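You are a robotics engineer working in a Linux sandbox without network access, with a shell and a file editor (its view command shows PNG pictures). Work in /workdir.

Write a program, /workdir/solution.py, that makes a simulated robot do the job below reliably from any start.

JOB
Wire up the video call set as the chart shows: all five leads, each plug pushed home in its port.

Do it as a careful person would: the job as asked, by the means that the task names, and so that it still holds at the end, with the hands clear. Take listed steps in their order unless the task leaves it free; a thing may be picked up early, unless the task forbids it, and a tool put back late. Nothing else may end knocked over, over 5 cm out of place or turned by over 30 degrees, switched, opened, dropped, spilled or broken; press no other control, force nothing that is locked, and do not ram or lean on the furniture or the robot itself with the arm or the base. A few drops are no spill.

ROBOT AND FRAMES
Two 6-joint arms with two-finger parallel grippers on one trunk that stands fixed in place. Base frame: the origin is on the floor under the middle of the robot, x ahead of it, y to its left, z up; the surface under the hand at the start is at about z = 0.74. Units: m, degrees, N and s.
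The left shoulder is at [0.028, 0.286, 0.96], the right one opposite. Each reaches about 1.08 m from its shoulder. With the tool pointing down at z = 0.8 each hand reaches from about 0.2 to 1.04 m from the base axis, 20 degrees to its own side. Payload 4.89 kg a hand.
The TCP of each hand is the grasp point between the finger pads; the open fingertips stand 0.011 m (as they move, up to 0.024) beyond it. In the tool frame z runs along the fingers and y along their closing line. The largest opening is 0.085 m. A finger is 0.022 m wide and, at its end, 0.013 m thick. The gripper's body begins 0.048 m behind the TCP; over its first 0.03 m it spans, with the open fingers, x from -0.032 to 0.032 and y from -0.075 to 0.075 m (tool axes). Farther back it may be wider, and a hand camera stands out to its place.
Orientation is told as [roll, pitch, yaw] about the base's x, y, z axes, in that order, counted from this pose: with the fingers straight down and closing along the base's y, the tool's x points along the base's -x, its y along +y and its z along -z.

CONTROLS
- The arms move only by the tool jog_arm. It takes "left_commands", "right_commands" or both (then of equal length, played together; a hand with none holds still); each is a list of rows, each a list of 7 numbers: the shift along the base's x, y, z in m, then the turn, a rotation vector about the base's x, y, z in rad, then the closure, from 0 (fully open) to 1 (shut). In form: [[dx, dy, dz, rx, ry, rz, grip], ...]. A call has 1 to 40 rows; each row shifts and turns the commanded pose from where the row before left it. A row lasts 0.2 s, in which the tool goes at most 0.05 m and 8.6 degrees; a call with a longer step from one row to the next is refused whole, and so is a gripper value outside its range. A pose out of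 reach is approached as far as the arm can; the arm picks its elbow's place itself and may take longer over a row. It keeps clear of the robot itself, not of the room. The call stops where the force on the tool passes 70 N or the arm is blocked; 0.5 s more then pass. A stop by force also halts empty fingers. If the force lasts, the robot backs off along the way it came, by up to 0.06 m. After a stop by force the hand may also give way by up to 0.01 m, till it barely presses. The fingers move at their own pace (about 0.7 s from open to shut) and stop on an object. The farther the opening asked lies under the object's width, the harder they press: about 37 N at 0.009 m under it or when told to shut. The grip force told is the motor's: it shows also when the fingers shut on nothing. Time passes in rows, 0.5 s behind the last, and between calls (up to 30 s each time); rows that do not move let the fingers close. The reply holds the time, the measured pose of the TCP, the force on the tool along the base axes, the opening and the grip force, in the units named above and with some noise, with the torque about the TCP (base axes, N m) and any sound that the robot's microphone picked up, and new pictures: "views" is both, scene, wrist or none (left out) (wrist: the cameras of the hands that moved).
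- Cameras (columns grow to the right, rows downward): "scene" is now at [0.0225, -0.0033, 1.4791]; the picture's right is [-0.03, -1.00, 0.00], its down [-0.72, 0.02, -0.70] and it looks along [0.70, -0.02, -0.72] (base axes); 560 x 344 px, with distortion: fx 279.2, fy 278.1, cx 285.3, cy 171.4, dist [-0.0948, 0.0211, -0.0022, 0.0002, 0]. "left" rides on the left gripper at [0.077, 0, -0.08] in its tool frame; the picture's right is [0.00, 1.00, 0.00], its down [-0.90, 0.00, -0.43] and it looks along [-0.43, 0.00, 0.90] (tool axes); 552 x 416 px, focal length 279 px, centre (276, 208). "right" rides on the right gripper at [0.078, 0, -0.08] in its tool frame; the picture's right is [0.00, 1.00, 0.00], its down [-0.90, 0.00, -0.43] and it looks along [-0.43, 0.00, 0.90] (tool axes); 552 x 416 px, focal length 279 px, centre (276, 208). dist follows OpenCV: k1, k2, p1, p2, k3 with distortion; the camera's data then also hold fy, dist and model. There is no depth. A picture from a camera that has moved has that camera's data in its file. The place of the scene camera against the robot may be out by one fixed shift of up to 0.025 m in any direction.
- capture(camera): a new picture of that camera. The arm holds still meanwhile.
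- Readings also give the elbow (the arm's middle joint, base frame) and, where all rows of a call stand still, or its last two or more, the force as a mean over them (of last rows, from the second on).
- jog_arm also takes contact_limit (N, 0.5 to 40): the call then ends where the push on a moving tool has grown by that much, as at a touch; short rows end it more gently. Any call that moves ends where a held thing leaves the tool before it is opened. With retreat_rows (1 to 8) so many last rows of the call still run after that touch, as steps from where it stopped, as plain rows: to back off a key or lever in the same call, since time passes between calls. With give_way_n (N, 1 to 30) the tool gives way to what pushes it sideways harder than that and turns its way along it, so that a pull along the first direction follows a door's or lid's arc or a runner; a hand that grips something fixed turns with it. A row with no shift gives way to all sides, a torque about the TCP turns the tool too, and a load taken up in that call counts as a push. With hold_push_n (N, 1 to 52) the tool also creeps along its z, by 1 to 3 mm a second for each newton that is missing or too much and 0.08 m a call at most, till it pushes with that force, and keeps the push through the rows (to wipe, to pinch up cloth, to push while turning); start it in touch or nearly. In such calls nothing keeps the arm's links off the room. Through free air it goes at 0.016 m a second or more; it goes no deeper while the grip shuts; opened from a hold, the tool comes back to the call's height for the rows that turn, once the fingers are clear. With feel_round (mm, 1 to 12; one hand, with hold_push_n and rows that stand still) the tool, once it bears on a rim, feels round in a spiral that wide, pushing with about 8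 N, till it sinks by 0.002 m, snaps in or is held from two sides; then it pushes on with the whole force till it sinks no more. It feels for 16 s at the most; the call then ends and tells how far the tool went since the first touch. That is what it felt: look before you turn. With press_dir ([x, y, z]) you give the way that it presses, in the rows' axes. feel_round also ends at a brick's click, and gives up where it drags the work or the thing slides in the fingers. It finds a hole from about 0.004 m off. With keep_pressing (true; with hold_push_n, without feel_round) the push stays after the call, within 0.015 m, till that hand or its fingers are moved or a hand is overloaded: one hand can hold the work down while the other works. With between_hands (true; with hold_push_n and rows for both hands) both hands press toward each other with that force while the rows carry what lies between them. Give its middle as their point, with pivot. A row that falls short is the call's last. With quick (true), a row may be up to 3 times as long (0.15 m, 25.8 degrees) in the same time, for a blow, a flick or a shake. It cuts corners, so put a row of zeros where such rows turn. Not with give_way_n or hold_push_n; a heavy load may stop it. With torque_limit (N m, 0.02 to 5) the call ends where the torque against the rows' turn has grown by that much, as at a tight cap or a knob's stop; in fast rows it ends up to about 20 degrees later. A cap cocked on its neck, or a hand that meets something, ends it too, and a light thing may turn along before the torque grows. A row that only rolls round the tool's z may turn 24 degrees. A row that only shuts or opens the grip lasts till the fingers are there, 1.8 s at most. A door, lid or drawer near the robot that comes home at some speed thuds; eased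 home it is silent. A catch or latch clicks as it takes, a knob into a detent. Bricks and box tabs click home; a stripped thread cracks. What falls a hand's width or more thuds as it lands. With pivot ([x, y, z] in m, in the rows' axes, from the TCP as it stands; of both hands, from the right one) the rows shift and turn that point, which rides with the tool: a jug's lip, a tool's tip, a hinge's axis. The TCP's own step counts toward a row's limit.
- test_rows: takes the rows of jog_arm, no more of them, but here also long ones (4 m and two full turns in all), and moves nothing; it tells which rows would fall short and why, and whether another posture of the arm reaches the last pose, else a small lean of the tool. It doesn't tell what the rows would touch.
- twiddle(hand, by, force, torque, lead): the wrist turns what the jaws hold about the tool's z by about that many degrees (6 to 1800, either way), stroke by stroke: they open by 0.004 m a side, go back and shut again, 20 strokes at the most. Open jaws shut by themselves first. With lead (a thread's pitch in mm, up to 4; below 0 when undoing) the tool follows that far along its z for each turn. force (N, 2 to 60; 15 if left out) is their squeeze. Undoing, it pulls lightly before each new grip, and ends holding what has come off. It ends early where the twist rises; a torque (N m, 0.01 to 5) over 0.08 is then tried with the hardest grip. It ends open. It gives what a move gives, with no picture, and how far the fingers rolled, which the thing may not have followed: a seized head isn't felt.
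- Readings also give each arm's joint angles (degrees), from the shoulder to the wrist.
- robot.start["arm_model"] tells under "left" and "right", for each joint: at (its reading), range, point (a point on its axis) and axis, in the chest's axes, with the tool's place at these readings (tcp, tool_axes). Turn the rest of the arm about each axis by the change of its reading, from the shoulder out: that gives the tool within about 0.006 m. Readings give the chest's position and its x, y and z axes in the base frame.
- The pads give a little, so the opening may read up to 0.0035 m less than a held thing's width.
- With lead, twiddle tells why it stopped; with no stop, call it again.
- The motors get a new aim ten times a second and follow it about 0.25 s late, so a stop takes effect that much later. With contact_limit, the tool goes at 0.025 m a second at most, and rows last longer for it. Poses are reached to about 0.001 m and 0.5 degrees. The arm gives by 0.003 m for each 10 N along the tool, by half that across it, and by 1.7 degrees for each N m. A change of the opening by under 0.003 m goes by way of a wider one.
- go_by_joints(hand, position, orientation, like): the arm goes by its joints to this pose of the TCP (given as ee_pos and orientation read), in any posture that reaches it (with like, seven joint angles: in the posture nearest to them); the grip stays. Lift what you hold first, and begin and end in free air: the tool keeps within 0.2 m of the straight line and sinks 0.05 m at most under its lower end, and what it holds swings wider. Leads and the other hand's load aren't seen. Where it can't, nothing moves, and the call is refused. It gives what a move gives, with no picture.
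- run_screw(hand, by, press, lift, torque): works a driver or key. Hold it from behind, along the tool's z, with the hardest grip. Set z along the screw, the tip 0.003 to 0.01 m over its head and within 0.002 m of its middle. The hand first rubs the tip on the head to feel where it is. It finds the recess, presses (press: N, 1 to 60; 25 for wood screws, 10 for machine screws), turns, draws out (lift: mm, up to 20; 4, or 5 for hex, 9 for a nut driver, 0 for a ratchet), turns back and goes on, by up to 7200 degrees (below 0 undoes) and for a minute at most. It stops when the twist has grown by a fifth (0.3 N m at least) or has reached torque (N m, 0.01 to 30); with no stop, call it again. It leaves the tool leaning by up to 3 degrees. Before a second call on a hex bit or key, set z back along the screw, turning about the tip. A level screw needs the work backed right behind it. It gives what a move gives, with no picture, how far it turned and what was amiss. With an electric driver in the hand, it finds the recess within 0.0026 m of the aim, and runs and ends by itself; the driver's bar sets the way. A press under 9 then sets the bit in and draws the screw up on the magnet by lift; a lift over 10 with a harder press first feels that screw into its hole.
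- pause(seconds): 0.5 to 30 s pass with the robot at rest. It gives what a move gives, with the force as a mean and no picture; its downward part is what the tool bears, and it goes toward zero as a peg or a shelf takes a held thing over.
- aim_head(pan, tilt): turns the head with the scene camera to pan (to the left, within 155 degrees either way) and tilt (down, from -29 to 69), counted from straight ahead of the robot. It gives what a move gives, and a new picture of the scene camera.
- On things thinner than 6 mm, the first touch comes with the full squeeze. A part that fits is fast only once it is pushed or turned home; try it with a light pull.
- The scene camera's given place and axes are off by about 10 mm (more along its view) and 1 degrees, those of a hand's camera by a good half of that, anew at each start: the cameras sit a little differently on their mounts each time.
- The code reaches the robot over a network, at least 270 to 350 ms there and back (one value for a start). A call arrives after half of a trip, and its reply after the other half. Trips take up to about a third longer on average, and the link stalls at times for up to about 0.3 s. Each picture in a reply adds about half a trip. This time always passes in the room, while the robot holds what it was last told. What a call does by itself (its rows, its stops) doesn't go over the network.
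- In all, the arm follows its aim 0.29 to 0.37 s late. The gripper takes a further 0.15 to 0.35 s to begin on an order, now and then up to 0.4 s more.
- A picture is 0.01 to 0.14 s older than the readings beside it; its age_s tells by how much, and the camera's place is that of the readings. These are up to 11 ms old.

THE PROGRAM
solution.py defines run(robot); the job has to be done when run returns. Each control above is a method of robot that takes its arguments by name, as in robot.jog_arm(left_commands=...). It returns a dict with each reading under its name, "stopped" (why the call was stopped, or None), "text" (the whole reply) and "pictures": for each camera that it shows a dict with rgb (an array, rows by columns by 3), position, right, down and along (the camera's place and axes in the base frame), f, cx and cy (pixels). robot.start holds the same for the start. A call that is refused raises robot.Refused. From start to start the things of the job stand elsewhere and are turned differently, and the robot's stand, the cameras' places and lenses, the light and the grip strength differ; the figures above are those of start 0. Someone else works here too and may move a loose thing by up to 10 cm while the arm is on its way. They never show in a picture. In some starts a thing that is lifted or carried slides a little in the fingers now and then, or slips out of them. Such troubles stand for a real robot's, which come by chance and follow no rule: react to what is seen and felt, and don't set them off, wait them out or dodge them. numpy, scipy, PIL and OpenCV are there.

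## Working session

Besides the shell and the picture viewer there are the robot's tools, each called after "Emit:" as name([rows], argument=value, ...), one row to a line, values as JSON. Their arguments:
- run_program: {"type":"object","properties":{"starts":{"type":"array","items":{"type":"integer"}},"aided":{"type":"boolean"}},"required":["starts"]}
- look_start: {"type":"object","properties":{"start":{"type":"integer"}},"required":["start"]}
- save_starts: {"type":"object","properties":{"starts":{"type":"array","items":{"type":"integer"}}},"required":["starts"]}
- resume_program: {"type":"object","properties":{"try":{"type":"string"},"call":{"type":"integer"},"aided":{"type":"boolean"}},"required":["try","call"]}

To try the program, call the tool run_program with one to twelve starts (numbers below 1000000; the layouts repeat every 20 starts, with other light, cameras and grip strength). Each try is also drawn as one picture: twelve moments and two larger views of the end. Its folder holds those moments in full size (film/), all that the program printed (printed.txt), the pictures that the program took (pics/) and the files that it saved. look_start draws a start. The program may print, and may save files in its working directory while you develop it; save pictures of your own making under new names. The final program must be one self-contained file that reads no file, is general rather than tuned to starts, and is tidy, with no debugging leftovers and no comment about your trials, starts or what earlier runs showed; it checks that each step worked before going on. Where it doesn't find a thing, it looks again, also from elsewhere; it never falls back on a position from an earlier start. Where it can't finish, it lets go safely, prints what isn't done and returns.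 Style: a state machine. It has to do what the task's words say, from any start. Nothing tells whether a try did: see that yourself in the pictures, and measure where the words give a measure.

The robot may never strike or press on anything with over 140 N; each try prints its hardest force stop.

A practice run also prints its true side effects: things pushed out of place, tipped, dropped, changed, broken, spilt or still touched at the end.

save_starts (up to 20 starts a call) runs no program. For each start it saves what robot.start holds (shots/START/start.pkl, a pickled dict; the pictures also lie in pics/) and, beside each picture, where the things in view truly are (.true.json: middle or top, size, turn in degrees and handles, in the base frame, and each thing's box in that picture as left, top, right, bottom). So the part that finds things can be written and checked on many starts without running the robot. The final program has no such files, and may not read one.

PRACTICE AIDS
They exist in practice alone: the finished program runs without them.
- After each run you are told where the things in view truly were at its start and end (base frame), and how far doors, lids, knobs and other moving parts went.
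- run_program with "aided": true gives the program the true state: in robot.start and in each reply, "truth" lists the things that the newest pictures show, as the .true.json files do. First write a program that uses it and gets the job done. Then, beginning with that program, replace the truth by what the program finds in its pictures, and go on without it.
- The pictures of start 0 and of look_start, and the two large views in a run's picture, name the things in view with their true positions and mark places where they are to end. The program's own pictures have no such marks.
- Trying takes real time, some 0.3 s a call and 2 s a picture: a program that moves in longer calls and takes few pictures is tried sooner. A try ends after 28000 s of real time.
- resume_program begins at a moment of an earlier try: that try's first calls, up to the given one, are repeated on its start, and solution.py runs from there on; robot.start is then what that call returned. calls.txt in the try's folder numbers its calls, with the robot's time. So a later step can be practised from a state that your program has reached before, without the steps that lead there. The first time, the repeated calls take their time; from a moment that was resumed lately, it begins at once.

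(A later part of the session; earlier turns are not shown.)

```bash
cd /workdir && wc -l src/*.py dbg.py sum.py && cat src/a_head.py src/b_view.py src/c_row.py
```

```text
   85 src/a_head.py
  129 src/b_view.py
  184 src/c_row.py
  188 src/d_plug.py
  184 src/e_plan.py
   56 src/f_hand.py
  372 src/g_job.py
   68 dbg.py
   35 sum.py
 1301 total
"""Wires up the video call set: five leads, ten plugs, each pushed home in the port of its colour."""
from collections import Counter, namedtuple
from enum import Enum, auto
from functools import lru_cache

import cv2
import numpy as np
from scipy import ndimage
from scipy.optimize import least_squares
from scipy.spatial.distance import cdist
from scipy.spatial.transform import Rotation

MM = 0.001
AHEAD, LEFT, UP = np.eye(3)
TOOL_DOWN = np.diag([-1.0, 1.0, -1.0])
TABLE_Z = 0.74
WOOD = np.array([137.0, 107.0, 72.0], np.float32)

# The chart's ports from left to right: colour, and nominal place along the row of boxes.
PORTS = [("green", 0.326), ("red", 0.244), ("green", 0.160), ("red", 0.100), ("blue", 0.040),
         ("blue", -0.040), ("yellow", -0.100), ("white", -0.160), ("yellow", -0.240), ("white", -0.300)]
PORT_HEIGHT = 0.030
RIM_WIDTH = 0.0011
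STRIP_HEIGHT = 0.0134
STRIP_SIZE = (0.028, 0.006)
FOOT_RECESS = 0.0023

# Each lead's plug: its body (length, width, height), the radius of its edges, the length of its metal tip,
# the port's hole, whether that is round, and the mix of colour channels in which the plug stands out.
Kind = namedtuple("Kind", "body radius tip hole is_round mix")
KINDS = {"red": Kind((0.030, 0.020, 0.0105), 0.0017, 0.009, (0.0145, 0.0050), False, (1.0, -1.0, 0.0)),
         "green": Kind((0.028, 0.011, 0.011), 0.0029, 0.014, (0.0040, 0.0040), True, (-1.0, 1.0, 0.0)),
         "blue": Kind((0.028, 0.017, 0.0095), 0.0016, 0.009, (0.0125, 0.0050), False, (-1.0, 0.0, 1.0)),
         "yellow": Kind((0.026, 0.015, 0.013), 0.0018, 0.013, (0.0122, 0.0085), False, (0.5, 0.5, -1.0)),
         "white": Kind((0.028, 0.012, 0.012), 0.0026, 0.010, (0.0060, 0.0060), True, (-0.7, 0.0, 1.0))}
SLEEVE_LENGTH = 0.010
SLEEVE_RADIUS = 0.0035
CABLE_LENGTH = 0.40
CABLE_WIDTH = 0.004

FULL_OPENING = 0.085
PAD_HALF_WIDTH = 0.011
PAD_LENGTH = 0.0372
PAD_EDGE_OFFSET = 0.0042
PAD_EDGE_WIDTH = 0.0064


def turn(axis, degrees):
    return Rotation.from_euler(axis, degrees, degrees=True).as_matrix()


def rotation(vector):
    return cv2.Rodrigues(np.array(vector, float))[0]


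def rotation_vector(matrix):
    return Rotation.from_matrix(matrix).as_rotvec()


def tool_axes(yaw, tilt, roll=0.0):
    """Tool orientation with the fingers leaning forward by tilt, heading along yaw."""
    return turn("z", yaw) @ turn("x", roll) @ turn("y", -tilt) @ TOOL_DOWN


def fingertip(opening):
    """How far the fingertips stand beyond the TCP; they swing on links as the gripper shuts."""
    return np.sqrt(0.0575 ** 2 - (opening / 2 - 0.0057) ** 2) - 0.0333


def ramp(value, low, high):
    return np.clip((value - low) / (high - low), 0.0, 1.0)


def heading(yaw):
    return turn("z", yaw) @ AHEAD


def wrapped(degrees):
    return (degrees + 180.0) % 360.0 - 180.0


def box_points(low, high, step):
    """A grid of points that fills a box."""
    lines = [np.linspace(a, b, int(np.ceil((b - a) / step)) + 1) for a, b in zip(low, high)]
    return np.stack(np.meshgrid(*lines), -1).reshape(-1, 3)


# ---------------------------------------------------------------- pictures

class Camera:
    """A hand camera: its mount in the tool frame and the colour balance that makes the table's wood neutral."""

    def __init__(self, picture, position, axes):
        self.position = (np.array(picture["position"], float) - position) @ axes
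        told = np.array([picture["right"], picture["down"], picture["along"]], float).T
        self.axes = Rotation.from_matrix(axes.T @ told).as_matrix()
        self.focal = float(picture["f"])
        self.centre = np.array([picture["cx"], picture["cy"]], float) - 0.5
        self.error = np.zeros(6)
        self.gain = np.ones(3, np.float32)

    def mount(self, error=None):
        error = self.error if error is None else error
        return self.position + self.axes @ error[:3], self.axes @ rotation(error[3:])

    def balance(self, rgb):
        hue, saturation, value = cv2.split(cv2.cvtColor(np.ascontiguousarray(rgb), cv2.COLOR_RGB2HSV))
        wood = (hue > 7) & (hue < 24) & (saturation > 75) & (saturation < 170) & (value > 60)
        if wood.mean() >= 0.05:
            self.gain = WOOD / np.median(rgb[wood], axis=0).astype(np.float32)
        return rgb.astype(np.float32) * self.gain


class View:
    """One picture of a hand camera, with the tool's pose and the opening at that moment."""

    def __init__(self, camera, rgb, position, axes, opening):
        self.camera = camera
        self.rgb = camera.balance(rgb)
        self.position, self.axes, self.opening = position, axes, opening
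        self.maps = {}

    def pose(self, error=None):
        position, axes = self.camera.mount(error)
        return self.position + self.axes @ position, self.axes @ axes

    def project(self, points, error=None):
        position, axes = self.pose(error)
        local = (points - position) @ axes
        return local[..., :2] / np.maximum(local[..., 2:], 1e-3) * self.camera.focal + self.camera.centre

    def on_level(self, pixels, z):
        """The points at height z that the pixels show."""
        position, axes = self.pose()
        rays = np.c_[(pixels - self.camera.centre) / self.camera.focal, np.ones(len(pixels))] @ axes.T
        return position + rays * (z - position[2]) / np.minimum(rays[:, 2:], -1e-3)

    def inside(self, pixels, margin=2):
        height, width = self.rgb.shape[:2]
        return ((pixels[..., 0] > margin) & (pixels[..., 0] < width - 1 - margin)
                & (pixels[..., 1] > margin) & (pixels[..., 1] < height - 1 - margin))

    def sample(self, image, points):
        """The image's values at a grid of points of the room."""
        return pick(image, self.project(points))

    def colour(self, name):
        """How much each pixel looks like that lead's colour, from 0 to 1."""
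        if name not in self.maps:
            r, g, b = cv2.split(cv2.GaussianBlur(self.rgb, (0, 0), 0.6))
            if name == "red":
                score = ramp((r - np.maximum(g, b)) / (r + 15), 0.33, 0.52)
            elif name == "green":
                score = ramp((g - np.maximum(r, b)) / (g + 15), 0.06, 0.28)
            elif name == "blue":
                score = ramp((b - r) / (b + 15), 0.15, 0.45) * ramp((b - g) / (b + 15), 0.05, 0.2)
            elif name == "yellow":
                score = ramp((g - b) / (g + 15), 0.42, 0.66) * ramp(g / (r + 1), 0.6, 0.7) * ramp(r / (g + 1), 0.9, 1.05)
            else:
                score = ramp(b / (r + 1), 0.64, 0.78) * ramp(b, 65, 95) * ramp(r / (b + 1), 0.8, 0.95)
            self.maps[name] = score.astype(np.float32)
        return self.maps[name]

    def contrast(self, name):
        """A mix of the channels that is high on that lead and near zero on wood, lit or shaded."""
        return (self.rgb / WOOD) @ np.float32(KINDS[name].mix)

    def wood_around(self, point):
        """The share of bare wood on a ring round a point of the table."""
        angles = np.linspace(0, 2 * np.pi, 24, endpoint=False)
        pixels = self.project(point + 0.024 * np.c_[np.cos(angles), np.sin(angles), 0 * angles])
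        r, g, b = (pick(self.rgb, pixels) / WOOD).T
        wood = (g > 0.3) & (abs(r - g) < 0.2 * g) & (abs(b - g) < 0.3 * g)
        return wood.sum() / max(np.sum(~self.hidden(pixels)), 8)

    def hidden(self, pixels):
        """Which of the pixels lie outside the picture or on the hand's own fingers."""
        if "fingers" not in self.maps:
            mask = np.zeros(self.rgb.shape[:2], np.float32)
            half, tip = self.opening / 2, fingertip(self.opening)
            for side in (1, -1):
                for y, z in (((half, half + 0.009), (tip - 0.04, tip + MM)), ((half, half + 0.016), (tip - 0.04, tip - 0.007)),
                             ((half - 0.012 * ramp(half, 0.015, 0.04), half + 0.034), (tip - 0.075, tip - 0.036))):
                    corners = np.array([(x, side * b, c) for x in (-0.012, 0.012) for b in y for c in z])
                    outline = self.project(self.position + corners @ self.axes.T)
                    cv2.fillConvexPoly(mask, cv2.convexHull(np.int32(np.round(outline))), 1.0)
            self.maps["fingers"] = mask
        return ~self.inside(pixels) | (pick(self.maps["fingers"], pixels) > 0.0)


def pick(image, pixels):
    """The image's values at a list or a grid of pixels."""
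    grid = np.clip(pixels, -100, 2000).astype(np.float32).reshape(-1, *pixels.shape[-2:])
    return cv2.remap(image, grid, None, cv2.INTER_LINEAR).reshape(pixels.shape[:-1] + image.shape[2:])


def plane_grid(half_u, half_v, step):
    return np.meshgrid(*(np.arange(-round(half / step), round(half / step) + 1) * step for half in (half_u, half_v)))


def soft_shape(u, v, size, blur, is_round=False):
    """A blurred rectangle or disc."""
    if is_round:
        return ramp(size[0] / 2 - np.hypot(u, v), -blur, blur)
    return ramp(size[0] / 2 - abs(u), -blur, blur) * ramp(size[1] / 2 - abs(v), -blur, blur)


def peak(score, needed):
    """Offset (columns, rows) of the highest score from the middle, to a fraction of a cell; None if it is unclear."""
    i, j = np.unravel_index(np.argmax(score), score.shape)
    if score[i, j] < needed or not (0 < i < score.shape[0] - 1 and 0 < j < score.shape[1] - 1):
        return None
    shift = [0.5 * (a - c) / min(a - 2 * b + c, -1e-9) for a, b, c in (score[i, j - 1:j + 2], score[i - 1:i + 2, j])]
    return np.array([j, i]) + shift - (np.array(score.shape[::-1]) - 1) / 2


# ---------------------------------------------------------------- the row of boxes

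class Row:
    """The boxes' front plane and the ports in it. Its frame: x into the boxes, y to the left, z up from the table."""

    def __init__(self, x, y, yaw):
        self.values = np.r_[x, y, TABLE_Z, yaw, np.zeros(len(PORTS))]

    @property
    def table(self):
        return self.values[2]

    @property
    def yaw(self):
        return self.values[3]

    @property
    def axes(self):
        return rotation(UP * np.radians(self.yaw))

    def to_base(self, points):
        return np.asarray(points, float) @ self.axes.T + self.values[:3]

    def from_base(self, points):
        return (np.asarray(points, float) - self.values[:3]) @ self.axes

    def places(self):
        return np.array([place for _, place in PORTS]) + self.values[4:]

    def port(self, index, height=PORT_HEIGHT):
        return self.to_base([0.0, self.places()[index], height])

    def solid(self):
        """Points of the boxes' fronts and tops, of the webcam, of the microphone and of what stands on the next table."""
        mic, webcam = self.places()[:2]
        return self.to_base(np.vstack([box_points((0.0, -0.37, 0.0), (0.0, 0.39, 0.060), 0.006),
                                       box_points((0.012, -0.37, 0.066), (0.07, 0.39, 0.066), 0.012),
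                                       box_points((0.008, webcam - 0.03, 0.102), (0.05, webcam + 0.03, 0.155), 0.01),
                                       box_points((0.040, mic - 0.025, 0.06), (0.08, mic + 0.025, 0.23), 0.013),
                                       box_points((-0.35, 0.44, 0.0), (0.0, 0.44, 0.09), 0.015)]))


def find_row(views):
    """Finds the line of coloured strips that matches the chart; returns the row and the number of strips seen."""
    step = 3 * MM
    xs, ys = np.arange(0.35, 1.15, step), np.arange(-0.8, 0.8, step)
    x, y = np.meshgrid(xs, ys, indexing="ij")
    grid = np.stack([x, y, np.full_like(x, TABLE_Z + STRIP_HEIGHT)], -1)
    maps = {}
    for name in ("green", "red", "blue", "yellow"):
        seen = [cv2.blur(view.sample(view.colour(name), grid), (7, 1)) for view in views]
        peaks = ndimage.maximum_filter(np.minimum(np.max(seen, axis=0) * 2, 1.0), (7, 5))
        maps[name] = cv2.GaussianBlur(peaks, (0, 0), 1.5)
    best = (None, -1.0)
    for yaw in np.arange(-24, 25, 1.5):
        total = 0
        for name, place in PORTS:
            if name in maps:
                shift = turn("z", yaw) @ LEFT * place / step
                total = total + cv2.warpAffine(maps[name], np.float32([[1, 0, -shift[1]], [0, 1, -shift[0]]]), x.shape[::-1])
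        i, j = np.unravel_index(np.argmax(total), total.shape)
        if total[i, j] > best[1]:
            best = (Row(xs[i], ys[j], yaw), float(total[i, j]))
    return best


def find_mark(view, row, index, is_hole, reach):
    """The pixel of a port's hole or of its coloured strip, sought within reach of where it is expected."""
    name = PORTS[index][0]
    size = np.array(KINDS[name].hole if is_hole else STRIP_SIZE)
    middle = row.port(index, PORT_HEIGHT if is_hole else STRIP_HEIGHT)
    plane = row.axes.T[1:]
    rough = reach > 5 * MM
    step = (0.8 if rough else 0.3) * MM
    half = size / 2 + 2.6 * MM
    u, v = plane_grid(*half, step)
    if not view.inside(view.project(middle + np.array([half, -half, half * [1, -1], half * [-1, 1]]) @ plane)).all():
        return None
    blur = np.linalg.norm(middle - view.pose()[0]) / view.camera.focal
    is_round = is_hole and KINDS[name].is_round
    shapes = [soft_shape(u, v, size, blur, is_round)]
    grid = middle + np.stack(plane_grid(*(half + reach), step), -1) @ plane
    if rough:
        misfit = cv2.matchTemplate(view.sample(view.colour(name), grid), shapes[0].astype(np.float32), cv2.TM_SQDIFF)
        offset = peak(1 - misfit / shapes[0].sum(), 0.3)
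    else:
        if is_hole:
            shapes.append(soft_shape(u, v, size + 2 * RIM_WIDTH, blur, is_round))
        basis = np.linalg.qr(np.stack([np.ones_like(u), u, v] + shapes, -1).reshape(u.size, -1))[0]
        basis = basis.T.reshape(-1, *u.shape).astype(np.float32)
        explained, spread = 0, 6.0 * u.size
        for image in cv2.split(view.sample(view.rgb, grid)):
            image = image - image.mean()
            parts = [cv2.matchTemplate(image, part, cv2.TM_CCORR) ** 2 for part in basis]
            explained = explained + sum(parts[3:])
            spread = spread + cv2.matchTemplate(image * image, np.ones(u.shape, np.float32), cv2.TM_CCORR) - sum(parts[:3])
        offset = peak(explained / spread, 0.62 if is_hole else 0.8)
    return None if offset is None else view.project(middle + offset * step @ plane)


def pad_match(view, side, reach, step):
    """A corner of a finger pad's grey edge, and how well that edge fits the picture at shifts of up to reach."""
    length = 0.020
    corner = view.position + view.axes @ [PAD_HALF_WIDTH, side * (view.opening / 2 + PAD_EDGE_OFFSET),
                                          fingertip(view.opening) - PAD_LENGTH]
    half = np.array([PAD_EDGE_WIDTH / 2 + 2 * MM, length / 2])
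    u, v = plane_grid(*half, step)
    shape = soft_shape(u, v - 3 * MM, (PAD_EDGE_WIDTH, length), 2 * step).astype(np.float32)
    grid = np.stack(plane_grid(*(half + reach), step), -1) + [0.0, length / 2 - 3 * MM]
    image = view.sample(view.rgb.min(axis=2), corner + grid @ view.axes.T[1:])
    return corner, cv2.matchTemplate(image, shape, cv2.TM_CCOEFF_NORMED)


def place_camera(view):
    """Sets the camera's place on its mount so that both open finger pads are where the picture shows them."""
    camera, step, best = view.camera, 0.6 * MM, (0.0, None)
    for depth in np.arange(-0.045, 0.045, 1.5 * MM):
        camera.error = np.r_[0.0, 0.0, depth, np.zeros(3)]
        score = sum(pad_match(view, side, 0.024, step)[1] for side in (1, -1)) / 2
        offset = peak(score, 0.6)
        if offset is not None and score.max() > best[0]:
            best = (score.max(), camera.error - np.r_[np.r_[0.0, offset * step] @ camera.axes, np.zeros(3)])
    camera.error = np.zeros(6) if best[1] is None else best[1]
    return best[0]


def find_pad(view, side):
    """The place of a finger pad's corner and the pixel where it is seen, or None."""
    step = 0.2 * MM
    corner, score = pad_match(view, side, 3 * MM, step)
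    offset = peak(score, 0.75)
    return None if offset is None else (corner, view.project(corner + offset * step @ view.axes.T[1:]))


def sight_marks(row, view, reach):
    """The ports' holes and strips that the view shows: their indices, heights and pixels."""
    rough = reach > 5 * MM
    marks = [(index, PORT_HEIGHT if is_hole else STRIP_HEIGHT, find_mark(view, row, index, is_hole, reach))
             for index, (name, _) in enumerate(PORTS) for is_hole in (False, True)
             if not (rough and (is_hole or name == "white"))]
    marks = [mark for mark in marks if mark[2] is not None]
    return tuple(map(np.array, zip(*marks)))


def adjust(row, views, reach):
    """Fits the row and the cameras' mounts to the ports and finger pads in the views; returns the marks' misses."""
    cameras = list(dict.fromkeys(view.camera for view in views))
    marks = [(view, sight_marks(row, view, reach)) for view in views]
    pads = [(view, find_pad(view, side)) for view in views for side in (1, -1)]
    count = len(row.values)
    prior = np.r_[row.values[:2], TABLE_Z, row.yaw, np.zeros(len(PORTS) + 6 * len(cameras))]
    spread = np.r_[0.05, 0.05, 0.5 * MM, 5.0, np.full(len(PORTS), 0.4 * MM),
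                   np.tile([10 * MM] * 3 + [0.012] * 3, len(cameras))]
    noise = 1.5 if reach > 5 * MM else 0.5

    def misses(values):
        row.values = values[:count]
        errors = dict(zip(cameras, values[count:].reshape(-1, 6)))
        places = row.places()
        of_marks = [view.project(row.to_base(np.c_[0.0 * seen[0], places[seen[0]], seen[1]]), errors[view.camera]) - seen[2]
                    for view, seen in marks if seen]
        of_pads = [view.project(seen[0], errors[view.camera]) - seen[1] for view, seen in pads if seen]
        return np.vstack([np.zeros((0, 2))] + of_marks), np.reshape(of_pads, (-1, 2))

    def residuals(values):
        of_marks, of_pads = misses(values)
        return np.r_[of_marks.ravel() / noise, of_pads.ravel() / 0.5, (values - prior) / spread]

    values = np.r_[row.values, np.concatenate([camera.error for camera in cameras])]
    values = least_squares(residuals, values, x_scale=spread, loss="soft_l1", f_scale=1.5, max_nfev=30).x
    for camera, error in zip(cameras, values[count:].reshape(-1, 6)):
        camera.error = error
    return misses(values)[0]


def register(view, row, index):
    """Corrects the view's distance from the boxes by the line, beside that port, where their front meets the wood."""
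    step = 0.25 * MM
    x, y = np.meshgrid(FOOT_RECESS + np.arange(-28, 29) * step, row.places()[index] + np.r_[-24:-12, 13:25] * MM)
    r, _, b = cv2.split(view.sample(view.rgb, row.to_base(np.stack([x, y, 0 * x], -1))))
    fall = -ndimage.gaussian_filter1d(np.median(r - b, axis=0), 4.0, order=1, mode="nearest")[16:-16]
    view.position = view.position - heading(row.yaw) * (np.argmax(fall) - len(fall) // 2) * step
```

```bash
cd /workdir && cat src/d_plug.py
```

```text
# ---------------------------------------------------------------- plugs

CORNERS = np.array(np.meshgrid(*[(-1.0, 1.0)] * 3)).reshape(3, -1).T
ON_TABLE = (0.02, 0.02, 0.0003, 0.03, 0.03, 0.5)
IN_PORT = (0.008, 0.002, 0.0002, 0.005, 0.01, 0.06)


class Plug:
    """A plug's body: its middle and its axes (x toward the metal tip, z across its flat side)."""

    def __init__(self, name, position, axes, quality=0.0):
        self.name, self.position, self.axes, self.quality = name, np.array(position, float), axes, quality
        self.kind = KINDS[name]
        self.size = np.array(self.kind.body)

    @property
    def yaw(self):
        return np.degrees(np.arctan2(self.axes[1, 0], self.axes[0, 0]))

    def points(self, local):
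        return self.position + np.asarray(local, float) @ self.axes.T

    def moved(self, change):
        """The plug shifted along, and turned about, its own axes."""
        return Plug(self.name, self.points(change[:3]), self.axes @ rotation(change[3:]), self.quality)

    def parts(self, margin=0.0):
        """Points that fill the body, the metal tip and the sleeve."""
        half, hole = self.size / 2, np.array(self.kind.hole) / 2
        boxes = [(-half, half), (np.r_[half[0], -hole], np.r_[half[0] + self.kind.tip, hole]),
                 (-np.r_[half[0] + SLEEVE_LENGTH, SLEEVE_RADIUS, SLEEVE_RADIUS], np.r_[-half[0], SLEEVE_RADIUS, SLEEVE_RADIUS])]
        return [self.points(box_points(low - margin, high + margin, 0.005)) for low, high in boxes]

    def circles(self, view, local):
        """The picture's circles (centres, radii) of balls that round off the body at these places of its core."""
        points = self.points(local * (self.size / 2 - self.kind.radius))
        position, axes = view.pose()
        return view.project(points), self.kind.radius * view.camera.focal / np.maximum((points - position) @ axes[:, 2], 0.01)

    def outline(self, view):
        """The body's outline, but for where the cable leaves it: places of the core, pixels and outward normals."""
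        centres = self.circles(view, CORNERS)[0]
        ring = cv2.convexHull(centres.astype(np.float32), returnPoints=False).ravel()
        local, normals = [], []
        for a, b in zip(ring, np.roll(ring, -1)):
            side = centres[b] - centres[a]
            count = int(np.clip(np.linalg.norm(side) / 2.0, 1, 25))
            local.extend(CORNERS[a] + np.outer((np.arange(count) + 0.5) / count, CORNERS[b] - CORNERS[a]))
            normals.extend([np.array([side[1], -side[0]]) / max(np.linalg.norm(side), 1e-6)] * count)
        local, normals = np.array(local), np.array(normals)
        centres, radii = self.circles(view, local)
        pixels = centres + normals * radii[:, None]
        sleeve = view.project(self.points(np.outer(-self.size[0] / 2 - np.linspace(0, 2 * SLEEVE_LENGTH, 12), AHEAD)))
        gap = np.linalg.norm((pixels + normals)[:, None] - sleeve, axis=2).min(axis=1)
        free = gap > radii * 3.5 * MM / self.kind.radius + 1.0
        return local[free], pixels[free], normals[free]

    def covers(self, view, pixels, margin=1.0):
        """Which of the pixels show the body."""
        centres, radii = self.circles(view, CORNERS)
        hull = cv2.convexHull(centres.astype(np.float32))
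        depths = [cv2.pointPolygonTest(hull, pixel.tolist(), True) for pixel in np.reshape(pixels, (-1, 2))]
        return np.reshape(depths, np.shape(pixels)[:-1]) > -radii.mean() - margin

    def fill(self, view):
        """How well the lead's colour fills the body, and how well the start of the cable."""
        inner = np.array(np.meshgrid(np.linspace(-0.4, 0.4, 5), (-0.3, 0.0, 0.3), (-0.3, 0.3))).reshape(3, -1).T * self.size
        cable = np.outer(-self.size[0] / 2 - np.linspace(0.008, 0.024, 5), AHEAD)
        return [view.sample(view.colour(self.name), self.points(local)).mean() for local in (inner, cable)]

    def likeness(self, view):
        """High where the lead's colour fills the body and the cable behind it, and nothing around them."""
        _, pixels, normals = self.outline(view)
        margin = 3 * MM * view.camera.focal / np.linalg.norm(self.position - view.pose()[0])
        around = pick(view.colour(self.name), pixels + normals * margin).mean() if len(pixels) else 1.0
        tip = view.sample(view.colour(self.name), self.points(box_points((0.004, -0.002, 0), (0.007, 0.002, 0), 0.002) + self.size * AHEAD / 2))
        body, cable = self.fill(view)
        return body + 0.5 * cable - 0.2 * tip.mean() - around


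def find_edges(plug, view, reach):
    """Where the picture shows the body's outline, in the form of Plug.outline, and the number of places looked at."""
    local, pixels, normals = plug.outline(view)
    if len(pixels):
        seen = ~view.hidden(pixels + 2 * normals)
        local, pixels, normals = local[seen], pixels[seen], normals[seen]
    if not len(pixels):
        return local, pixels, normals, 0
    steps = np.arange(-reach - 2.5, reach + 2.51, 0.25)
    lines = pixels[:, None] + normals[:, None] * steps[:, None]
    fall = -ndimage.gaussian_filter1d(pick(view.contrast(plug.name), lines), 3.0, order=1, mode="nearest")[:, 8:-8]
    colour = pick(view.colour(plug.name), lines)
    crossing = colour[:, :-16] - colour[:, 16:] > 0.3
    rows, best = np.arange(len(pixels)), np.clip(np.argmax(fall * crossing, axis=1), 1, fall.shape[1] - 2)
    a, b, c = (fall[rows, best + k] for k in (-1, 0, 1))
    found = crossing[rows, best] & (b >= np.maximum(a, c)) & (b > 0.004)
    offset = steps[best + 8] + 0.3 + 0.125 * (a - c) / np.minimum(a - 2 * b + c, -1e-9)
    return local[found], (pixels + normals * offset[:, None])[found], normals[found], len(pixels)


def fit_plug(guess, view, spread):
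    """Moves the plug, as far as spread allows along and about its axes, till its outline fits the view."""
    change, spread, quality = np.zeros(6), np.array(spread, float), 0.0
    for reach in (6, 3, 2):
        local, pixels, normals, sought = find_edges(guess.moved(change), view, reach)
        if len(pixels) < 8:
            return Plug(guess.name, guess.position, guess.axes)

        def residuals(values):
            centres, radii = guess.moved(values).circles(view, local)
            return np.r_[((centres - pixels) * normals).sum(axis=1) + radii, values / spread]

        result = least_squares(residuals, change, x_scale=spread, loss="soft_l1", f_scale=0.2 * reach, max_nfev=15)
        change = result.x
        quality = np.sum(abs(result.fun[:len(pixels)]) < 1.0) / max(sought, 16)
    plug = guess.moved(change)
    plug.quality = quality
    return plug


def find_plugs(view, name, row, seated=()):
    """The plugs of that colour that lie on the table before the boxes, the clearest first."""
    step, height = 1.5 * MM, KINDS[name].body[2] / 2
    x, y = np.meshgrid(np.arange(-0.42, 0.0, step), np.arange(-0.50, 0.46, step))
    grid = row.to_base(np.stack([x, y, np.full_like(x, height)], -1))
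    colour = view.sample(view.colour(name), grid)
    cover, wide = (cv2.GaussianBlur(colour, (0, 0), width / step) for width in (4.5 * MM, 16 * MM))
    blobs = np.argwhere((cover > 0.45) & (wide < 0.55) & (cover == ndimage.maximum_filter(cover, 11)))
    plugs = []
    for i, j in sorted(blobs, key=lambda blob: wide[tuple(blob)] - cover[tuple(blob)])[:8]:
        pixel = view.project(grid[i, j])
        if any(plug.covers(view, pixel) for plug in seated) or view.wood_around(grid[i, j]) < 0.25:
            continue
        guesses = [Plug(name, grid[i, j] + turn("z", yaw) @ AHEAD * ahead, turn("z", yaw))
                   for yaw in range(0, 360, 15) for ahead in (0.0, 0.005)]
        plug = fit_plug(max(guesses, key=lambda guess: guess.likeness(view)), view, ON_TABLE)
        if plug.quality > 0.5 and plug.likeness(view) > 0.8:
            plugs.append(plug)
    return distinct(plugs)


def distinct(plugs):
    """The plugs without those that were found twice, the clearest first."""
    kept = []
    for plug in sorted(plugs, key=lambda plug: -plug.quality):
        if all(np.linalg.norm(plug.position - other.position) > 0.012 for other in kept):
            kept.append(plug)
    return kept


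def seat(row, index):
    """The plug as it sits when it is home in that port."""
    name = PORTS[index][0]
    return Plug(name, row.port(index) - heading(row.yaw) * KINDS[name].body[0] / 2, row.axes)


def find_cables(view, row, plug, heights):
    """Where on the table the leads in the view would be if they ran at these heights; the plug itself is left out."""
    masks = {name: np.uint8(view.colour(name) > 0.5) for name in KINDS}
    for part, name in zip(plug.parts(2 * MM), (plug.name, "white", plug.name)):
        cv2.fillConvexPoly(masks[name], cv2.convexHull(np.int32(np.round(view.project(part)))), 0)
    mask = np.max(list(masks.values()), axis=0)
    pixels = np.argwhere(cv2.morphologyEx(mask, cv2.MORPH_OPEN, np.ones((2, 2), np.uint8)))[::3, ::-1]
    pixels = pixels[row.from_base(view.on_level(pixels, row.table))[:, 0] < -2 * MM]
    points = np.vstack([view.on_level(pixels, row.table + height) for height in heights])
    return points[np.linalg.norm(points - plug.position, axis=1) < 0.22]


def trace_cable(view, row, plug):
    """Follows the cable over the table from its plug on; yields points of it with their headings away from the plug."""
    point = plug.points(-AHEAD * (plug.size[0] / 2 + SLEEVE_LENGTH))
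    point[2] = row.table + CABLE_WIDTH / 2
    yaw, gaps, bends = plug.yaw + 180.0, 0, np.arange(-36.0, 37.0, 4.0)
    for _ in range(30):
        ahead = point + np.array([np.outer((0.003, 0.006, 0.009), heading(yaw + bend)) for bend in bends])
        score = view.sample(view.colour(plug.name), ahead).mean(axis=1)
        gaps = gaps + 1 if score.max() < 0.5 else 0
        if gaps > 3:
            return
        if not gaps:
            yaw += bends[np.argmax(ndimage.gaussian_filter1d(score, 2.0) - 0.002 * abs(bends))]
        if heading(yaw) @ (point - plug.position) < 0.0:
            return
        point = point + 0.005 * heading(yaw)
        if not gaps:
            yield point, yaw
```

```bash
cd /workdir && cat src/e_plan.py src/f_hand.py
```

```text
# ---------------------------------------------------------------- which plug next

def cable_course(a, b):
    """A guess at how the cable of two plugs runs, seen from above, from the one plug to the other."""
    t = np.linspace(0.0, 1.0, 50)[:, None]
    ends = [plug.points(np.outer((0.014, -0.014), AHEAD))[:, :2] for plug in (a, b)]
    courses = [(1 - t) ** 2 * ((1 + 2 * t) * ends[0][1] - 3 * t * reach * a.axes[:2, 0])
               + t ** 2 * ((3 - 2 * t) * ends[1][1] - 3 * (1 - t) * reach * b.axes[:2, 0])
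               for reach in np.arange(0.02, 0.36, 0.015)]
    course = min(courses, key=lambda line: abs(np.linalg.norm(np.diff(line, axis=0), axis=1).sum() - CABLE_LENGTH))
    return np.vstack([ends[0], course, ends[1][::-1]])


def order_costs(row, loose, seated):
    """For each open port, how much clutter must be faced in all if its plug goes next and the rest in their best order."""
    seats = [seat(row, index) for index in range(len(PORTS))]
    partner = {i: j for i in range(len(PORTS)) for j in range(len(PORTS)) if i != j and PORTS[i][0] == PORTS[j][0]}

    @lru_cache(None)
    def course(port, is_loose, partner_is_loose):
        return cable_course(loose[port] if is_loose else seats[port],
                            loose[partner[port]] if partner_is_loose else seats[partner[port]])

    def nearness(port, points, reach):
        return np.exp(-(np.linalg.norm(points - loose[port].position[:2], axis=-1).min() / reach) ** 2)

    @lru_cache(None)
    def covered(port, by, partner_is_loose):
        """How near a loose plug lies to a seated plug and its half of the cable."""
        line = course(by, False, partner_is_loose)
        return nearness(port, line[:30], 0.028) + 2.0 * nearness(port, line[:4], 0.04)

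    @lru_cache(None)
    def swept(port, by, partner_is_loose):
        """How near a loose plug lies to the ground that another lead's cable crosses when its plug is carried."""
        return 0.5 * nearness(port, np.linspace(course(by, True, partner_is_loose), course(by, False, partner_is_loose), 10)[1:, 8:], 0.02)

    @lru_cache(None)
    def cost(port, waiting):
        rest = waiting - {port}
        now = sum(covered(port, by, partner[by] in waiting) for by in (seated | set(loose)) - waiting)
        now += sum(swept(other, port, partner[port] in waiting) for other in rest - {partner[port]})
        return now + min((cost(other, rest) for other in rest), default=0.0)

    return {port: cost(port, frozenset(loose)) for port in loose}


# ---------------------------------------------------------------- how to grip it

MAX_YAW = 115.0
DEEP, SHALLOW = 0.001, 0.0045
FINGER_GAP = 0.004
RELEASE_GAP = 0.006


class Grip:
    """A place for the fingers on a thing that lies on the table. With an entry, they come down shut at that offset,
    slip in sideways and only then open; the exits are the steps that bring the thing out from under others."""

    def __init__(self, row, point, yaw, tilt, width, height):
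        self.row, self.yaw, self.tilt, self.width, self.height = row, yaw, tilt, width, height
        self.axes = tool_axes(yaw, tilt)
        self.point = np.r_[point[:2], row.table + PAD_HALF_WIDTH * abs(np.sin(np.radians(tilt)))]
        self.opening = width + 2 * FINGER_GAP
        self.clearance, self.entry, self.exits = DEEP, None, []

    def tip(self, clearance=None):
        """The middle of the fingertips when their lowest corner is that high over the table."""
        return self.point + UP * (self.clearance if clearance is None else clearance)

    def tcp(self, clearance=None):
        return self.tip(clearance) - self.axes[:, 2] * fingertip(self.width)

    @property
    def hover(self):
        return self.height + 1.2 * MM


def hand_gap(points, tip, axes, opening):
    """About how far the nearest of the points stays outside the gripper, the space between its fingers and its camera."""
    local = (points - tip) @ axes
    depth, half = -local[:, 2], opening / 2
    across = np.interp(depth, (0.035, 0.038, 0.069, 0.072), (PAD_HALF_WIDTH, 0.020, 0.020, 0.038))
    along = np.interp(depth, (0.0, 0.010, 0.048, 0.072), (half + 0.008, half + 0.013, half + 0.033, 0.075))
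    gaps = np.maximum(np.maximum(abs(local[:, 0]) - across, abs(local[:, 1]) - along), -depth)
    return min(gaps.min(), np.linalg.norm(local - [0.078, 0.0, -0.11], axis=1).min() - 0.04)


def is_crossed(cables, point, yaw, opening):
    """Whether a cable lies where fingers with that heading and opening come down."""
    x, y, _ = ((cables - point) @ turn("z", yaw)).T
    return np.sum((abs(x) < PAD_HALF_WIDTH + 3 * MM) & (abs(y) < opening / 2 + 0.009)) > 2


class Clutter:
    """What stands round a loose plug: the boxes and the other plugs as solid points, and the cables."""

    def __init__(self, row, plug, others, seated, cables):
        self.row, self.plug, self.cables = row, plug, cables
        self.overhead = np.vstack([row.port(0)] + [part for index in seated for part in seat(row, index).parts()])
        self.fixed = np.vstack([row.solid(), self.overhead])
        solid = np.vstack([self.fixed] + [part for other in others for part in other.parts()])
        distance = np.linalg.norm((solid - plug.position)[:, :2], axis=1)
        self.solid = solid[distance < distance.min() + 0.25]
        x, y, _ = ((cables - plug.position) @ plug.axes).T
        self.is_covered = np.sum((x > -plug.size[0] / 2) & (x < plug.size[0] / 2 + plug.kind.tip + 0.006)
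                                 & (abs(y) < plug.size[1] / 2 + 3 * MM)) > 2

    def has_room(self, grip):
        return abs(grip.yaw) <= MAX_YAW and all(
            hand_gap(self.solid, grip.tip(clearance), grip.axes, grip.opening) > MM for clearance in (DEEP, 0.025, 0.06))

    def suits_port(self, grip, index):
        """Whether the hand, holding the plug like this, can push it home and open there."""
        home = seat(self.row, index)
        change = turn("z", home.yaw - self.plug.yaw)
        tip = home.position + change @ (grip.tip() - self.plug.position)
        return hand_gap(self.fixed, tip, change @ grip.axes, grip.width + 2 * RELEASE_GAP) > 1.5 * MM

    def plan_entry(self, grip, cables):
        """Finds the nearest offset at which shut fingers can come down free of cables, to push them off from there."""
        grip.entry = np.zeros(3)
        for offset in sorted(box_points((-0.06, -0.06, 0.0), (0.06, 0.06, 0.0), 0.004), key=np.linalg.norm):
            if not is_crossed(cables, grip.point + offset, grip.yaw, 0.006):
                path = [grip.tip(grip.hover) + share * offset for share in (0.25, 0.5, 0.75, 1.0)]
                path += [grip.tip(clearance) + offset for clearance in (0.035, 0.06)]
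                if all(hand_gap(self.solid, tip, grip.axes, 0.002) > MM for tip in path):
                    grip.entry = offset
                    return

    def best(self, grips, wary):
        """The first grip that is free of cables, else the most upright one, made shallow so as to stay above them."""
        if not grips:
            return None
        free = [grip for grip in grips if not is_crossed(self.cables, grip.point, grip.yaw, grip.opening)]
        body = np.vstack(self.plug.parts())
        if free and not (wary or self.is_covered):
            grip = free[0]
        else:
            grip = min(grips, key=lambda grip: grip.tilt)
            grip.clearance = SHALLOW
            self.plan_entry(grip, np.vstack([self.cables, body]) if wary or self.is_covered else self.cables)
            grip.exits.append(grip.entry)
            body = body + grip.entry
        if cdist(body[:, :2], self.overhead[:, :2]).min() < 0.005:
            grip.exits.append(-heading(self.row.yaw) * (self.row.from_base(body)[:, 0].max() + 0.045))
        return grip

    def body_grips(self, reversals, tilts, shifts):
        plug = self.plug
        grips = [Grip(self.row, plug.points(AHEAD * shift), wrapped(plug.yaw + reversal), tilt, *plug.size[1:])
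                 for reversal in reversals for tilt in tilts for shift in shifts]
        return [grip for grip in grips if self.has_room(grip)]

    def port_grips(self, index):
        """The grips with which the plug can be taken straight to its port."""
        return [grip for grip in self.body_grips((0,), (15, 8, 22, 28), (-0.002, 0.0, -0.005)) if self.suits_port(grip, index)]

    def shift_grips(self):
        """The grips with which it can at least be laid elsewhere."""
        return self.body_grips((0, 180), (0, 15, 28), (0.0, -0.006, 0.006, -0.012, 0.012, -0.018))

    def cable_grips(self, view):
        """Grips along the plug's cable, first those with no other cable beside them."""
        free, crowded = [], []
        for point, yaw in list(trace_cable(view, self.row, self.plug))[1::2]:
            grip = Grip(self.row, point, (yaw + 90.0) % 180.0 - 90.0, 0.0, CABLE_WIDTH, 2 * CABLE_WIDTH)
            if self.has_room(grip):
                beside = self.cables[abs((self.cables - point) @ heading(yaw + 90.0)) > 0.006]
                (crowded if is_crossed(beside, point, yaw, grip.opening) else free).append(grip)
        return free + crowded

    def free_place(self, toward=None):
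        """A place near by, in about that direction, where the plug would lie clear of everything."""
        y = self.row.from_base(self.plug.position)[1]
        places = self.row.to_base(box_points((-0.20, np.clip(y - 0.08, -0.35, 0.25), 0.0), (-0.08, np.clip(y + 0.08, -0.27, 0.33), 0.0), 0.005))
        ways = (places - self.plug.position) * [1, 1, 0]
        score = np.minimum(cdist(places[:, :2], np.vstack([self.cables, self.solid])[:, :2]).min(axis=1), 0.032)
        score -= 0.12 * np.linalg.norm(ways, axis=1)
        if toward is not None:
            score -= ways @ toward / np.linalg.norm(toward) < np.maximum(0.5 * np.linalg.norm(ways, axis=1), 0.03)
        return places[np.argmax(score)]


# ---------------------------------------------------------------- the hands

class Hand:
    """One arm: its readings, the pose that it was last told to hold, and its camera."""

    def __init__(self, robot, name, side):
        self.robot, self.name, self.side = robot, name, side
        self.read(robot.start)
        self.aim, self.aim_axes = self.position, self.axes
        self.grip = 0.0
        self.camera = Camera(robot.capture(camera=name)["pictures"][name], self.position, self.axes)

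    def read(self, reply):
        self.position = np.array(reply[self.name + "_ee_pos"], float)
        self.axes = turn("xyz", reply[self.name + "_orientation"]) @ TOOL_DOWN
        self.force = np.array(reply.get(self.name + "_mean force", reply[self.name + "_contact_force"]), float)
        self.width = float(reply[self.name + "_gripper_width"])
        self.stopped, self.text = reply["stopped"], reply["text"]

    def jog(self, rows, **options):
        """Plays the rows, and keeps the aim in step with the arm."""
        rows = [[float(value) for value in row] for row in rows]
        self.read(self.robot.jog_arm(**{self.name + "_commands": rows}, **options))
        for row in rows:
            self.aim, self.aim_axes = self.aim + row[:3], rotation(row[3:6]) @ self.aim_axes
        miss, twist = self.position - self.aim, rotation_vector(self.axes @ self.aim_axes.T)
        share = 0.0
        if self.stopped or "hold_push_n" in options:
            share = 1.0
        elif np.linalg.norm(self.force) < 2.5:
            share = 1.0 if np.linalg.norm(miss) > 3 * MM or np.linalg.norm(twist) > 0.015 else 0.25
        self.aim, self.aim_axes = self.aim + share * miss, rotation(share * twist) @ self.aim_axes

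    def move(self, position=None, axes=None, opening=None, step=0.035, rest=1, **options):
        """Goes straight to a pose; returns whether the call ran to its end."""
        if opening is not None:
            self.grip = 1.0 - opening / FULL_OPENING
        shift = np.zeros(3) if position is None else position - self.aim
        twist = np.zeros(3) if axes is None else rotation_vector(axes @ self.aim_axes.T)
        count = int(np.ceil(max(np.linalg.norm(shift) / step, np.linalg.norm(twist) / 0.12, 1)))
        rows = [[*shift / count, *twist / count, self.grip]] * count + [[0.0] * 6 + [self.grip]] * rest
        for first in range(0, len(rows), 40):
            self.jog(rows[first:first + 40], **options)
            if self.stopped:
                return False
        return True

    def is_at(self, position, axes):
        return np.linalg.norm(self.position - position) < 0.004 and np.linalg.norm(rotation_vector(self.axes @ axes.T)) < 0.04

    def look(self):
        rgb = self.robot.capture(camera=self.name)["pictures"][self.name]["rgb"]
        opening = FULL_OPENING if self.grip == 0.0 else self.width
        return View(self.camera, rgb, (self.aim + self.position) / 2, self.axes, opening)
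```

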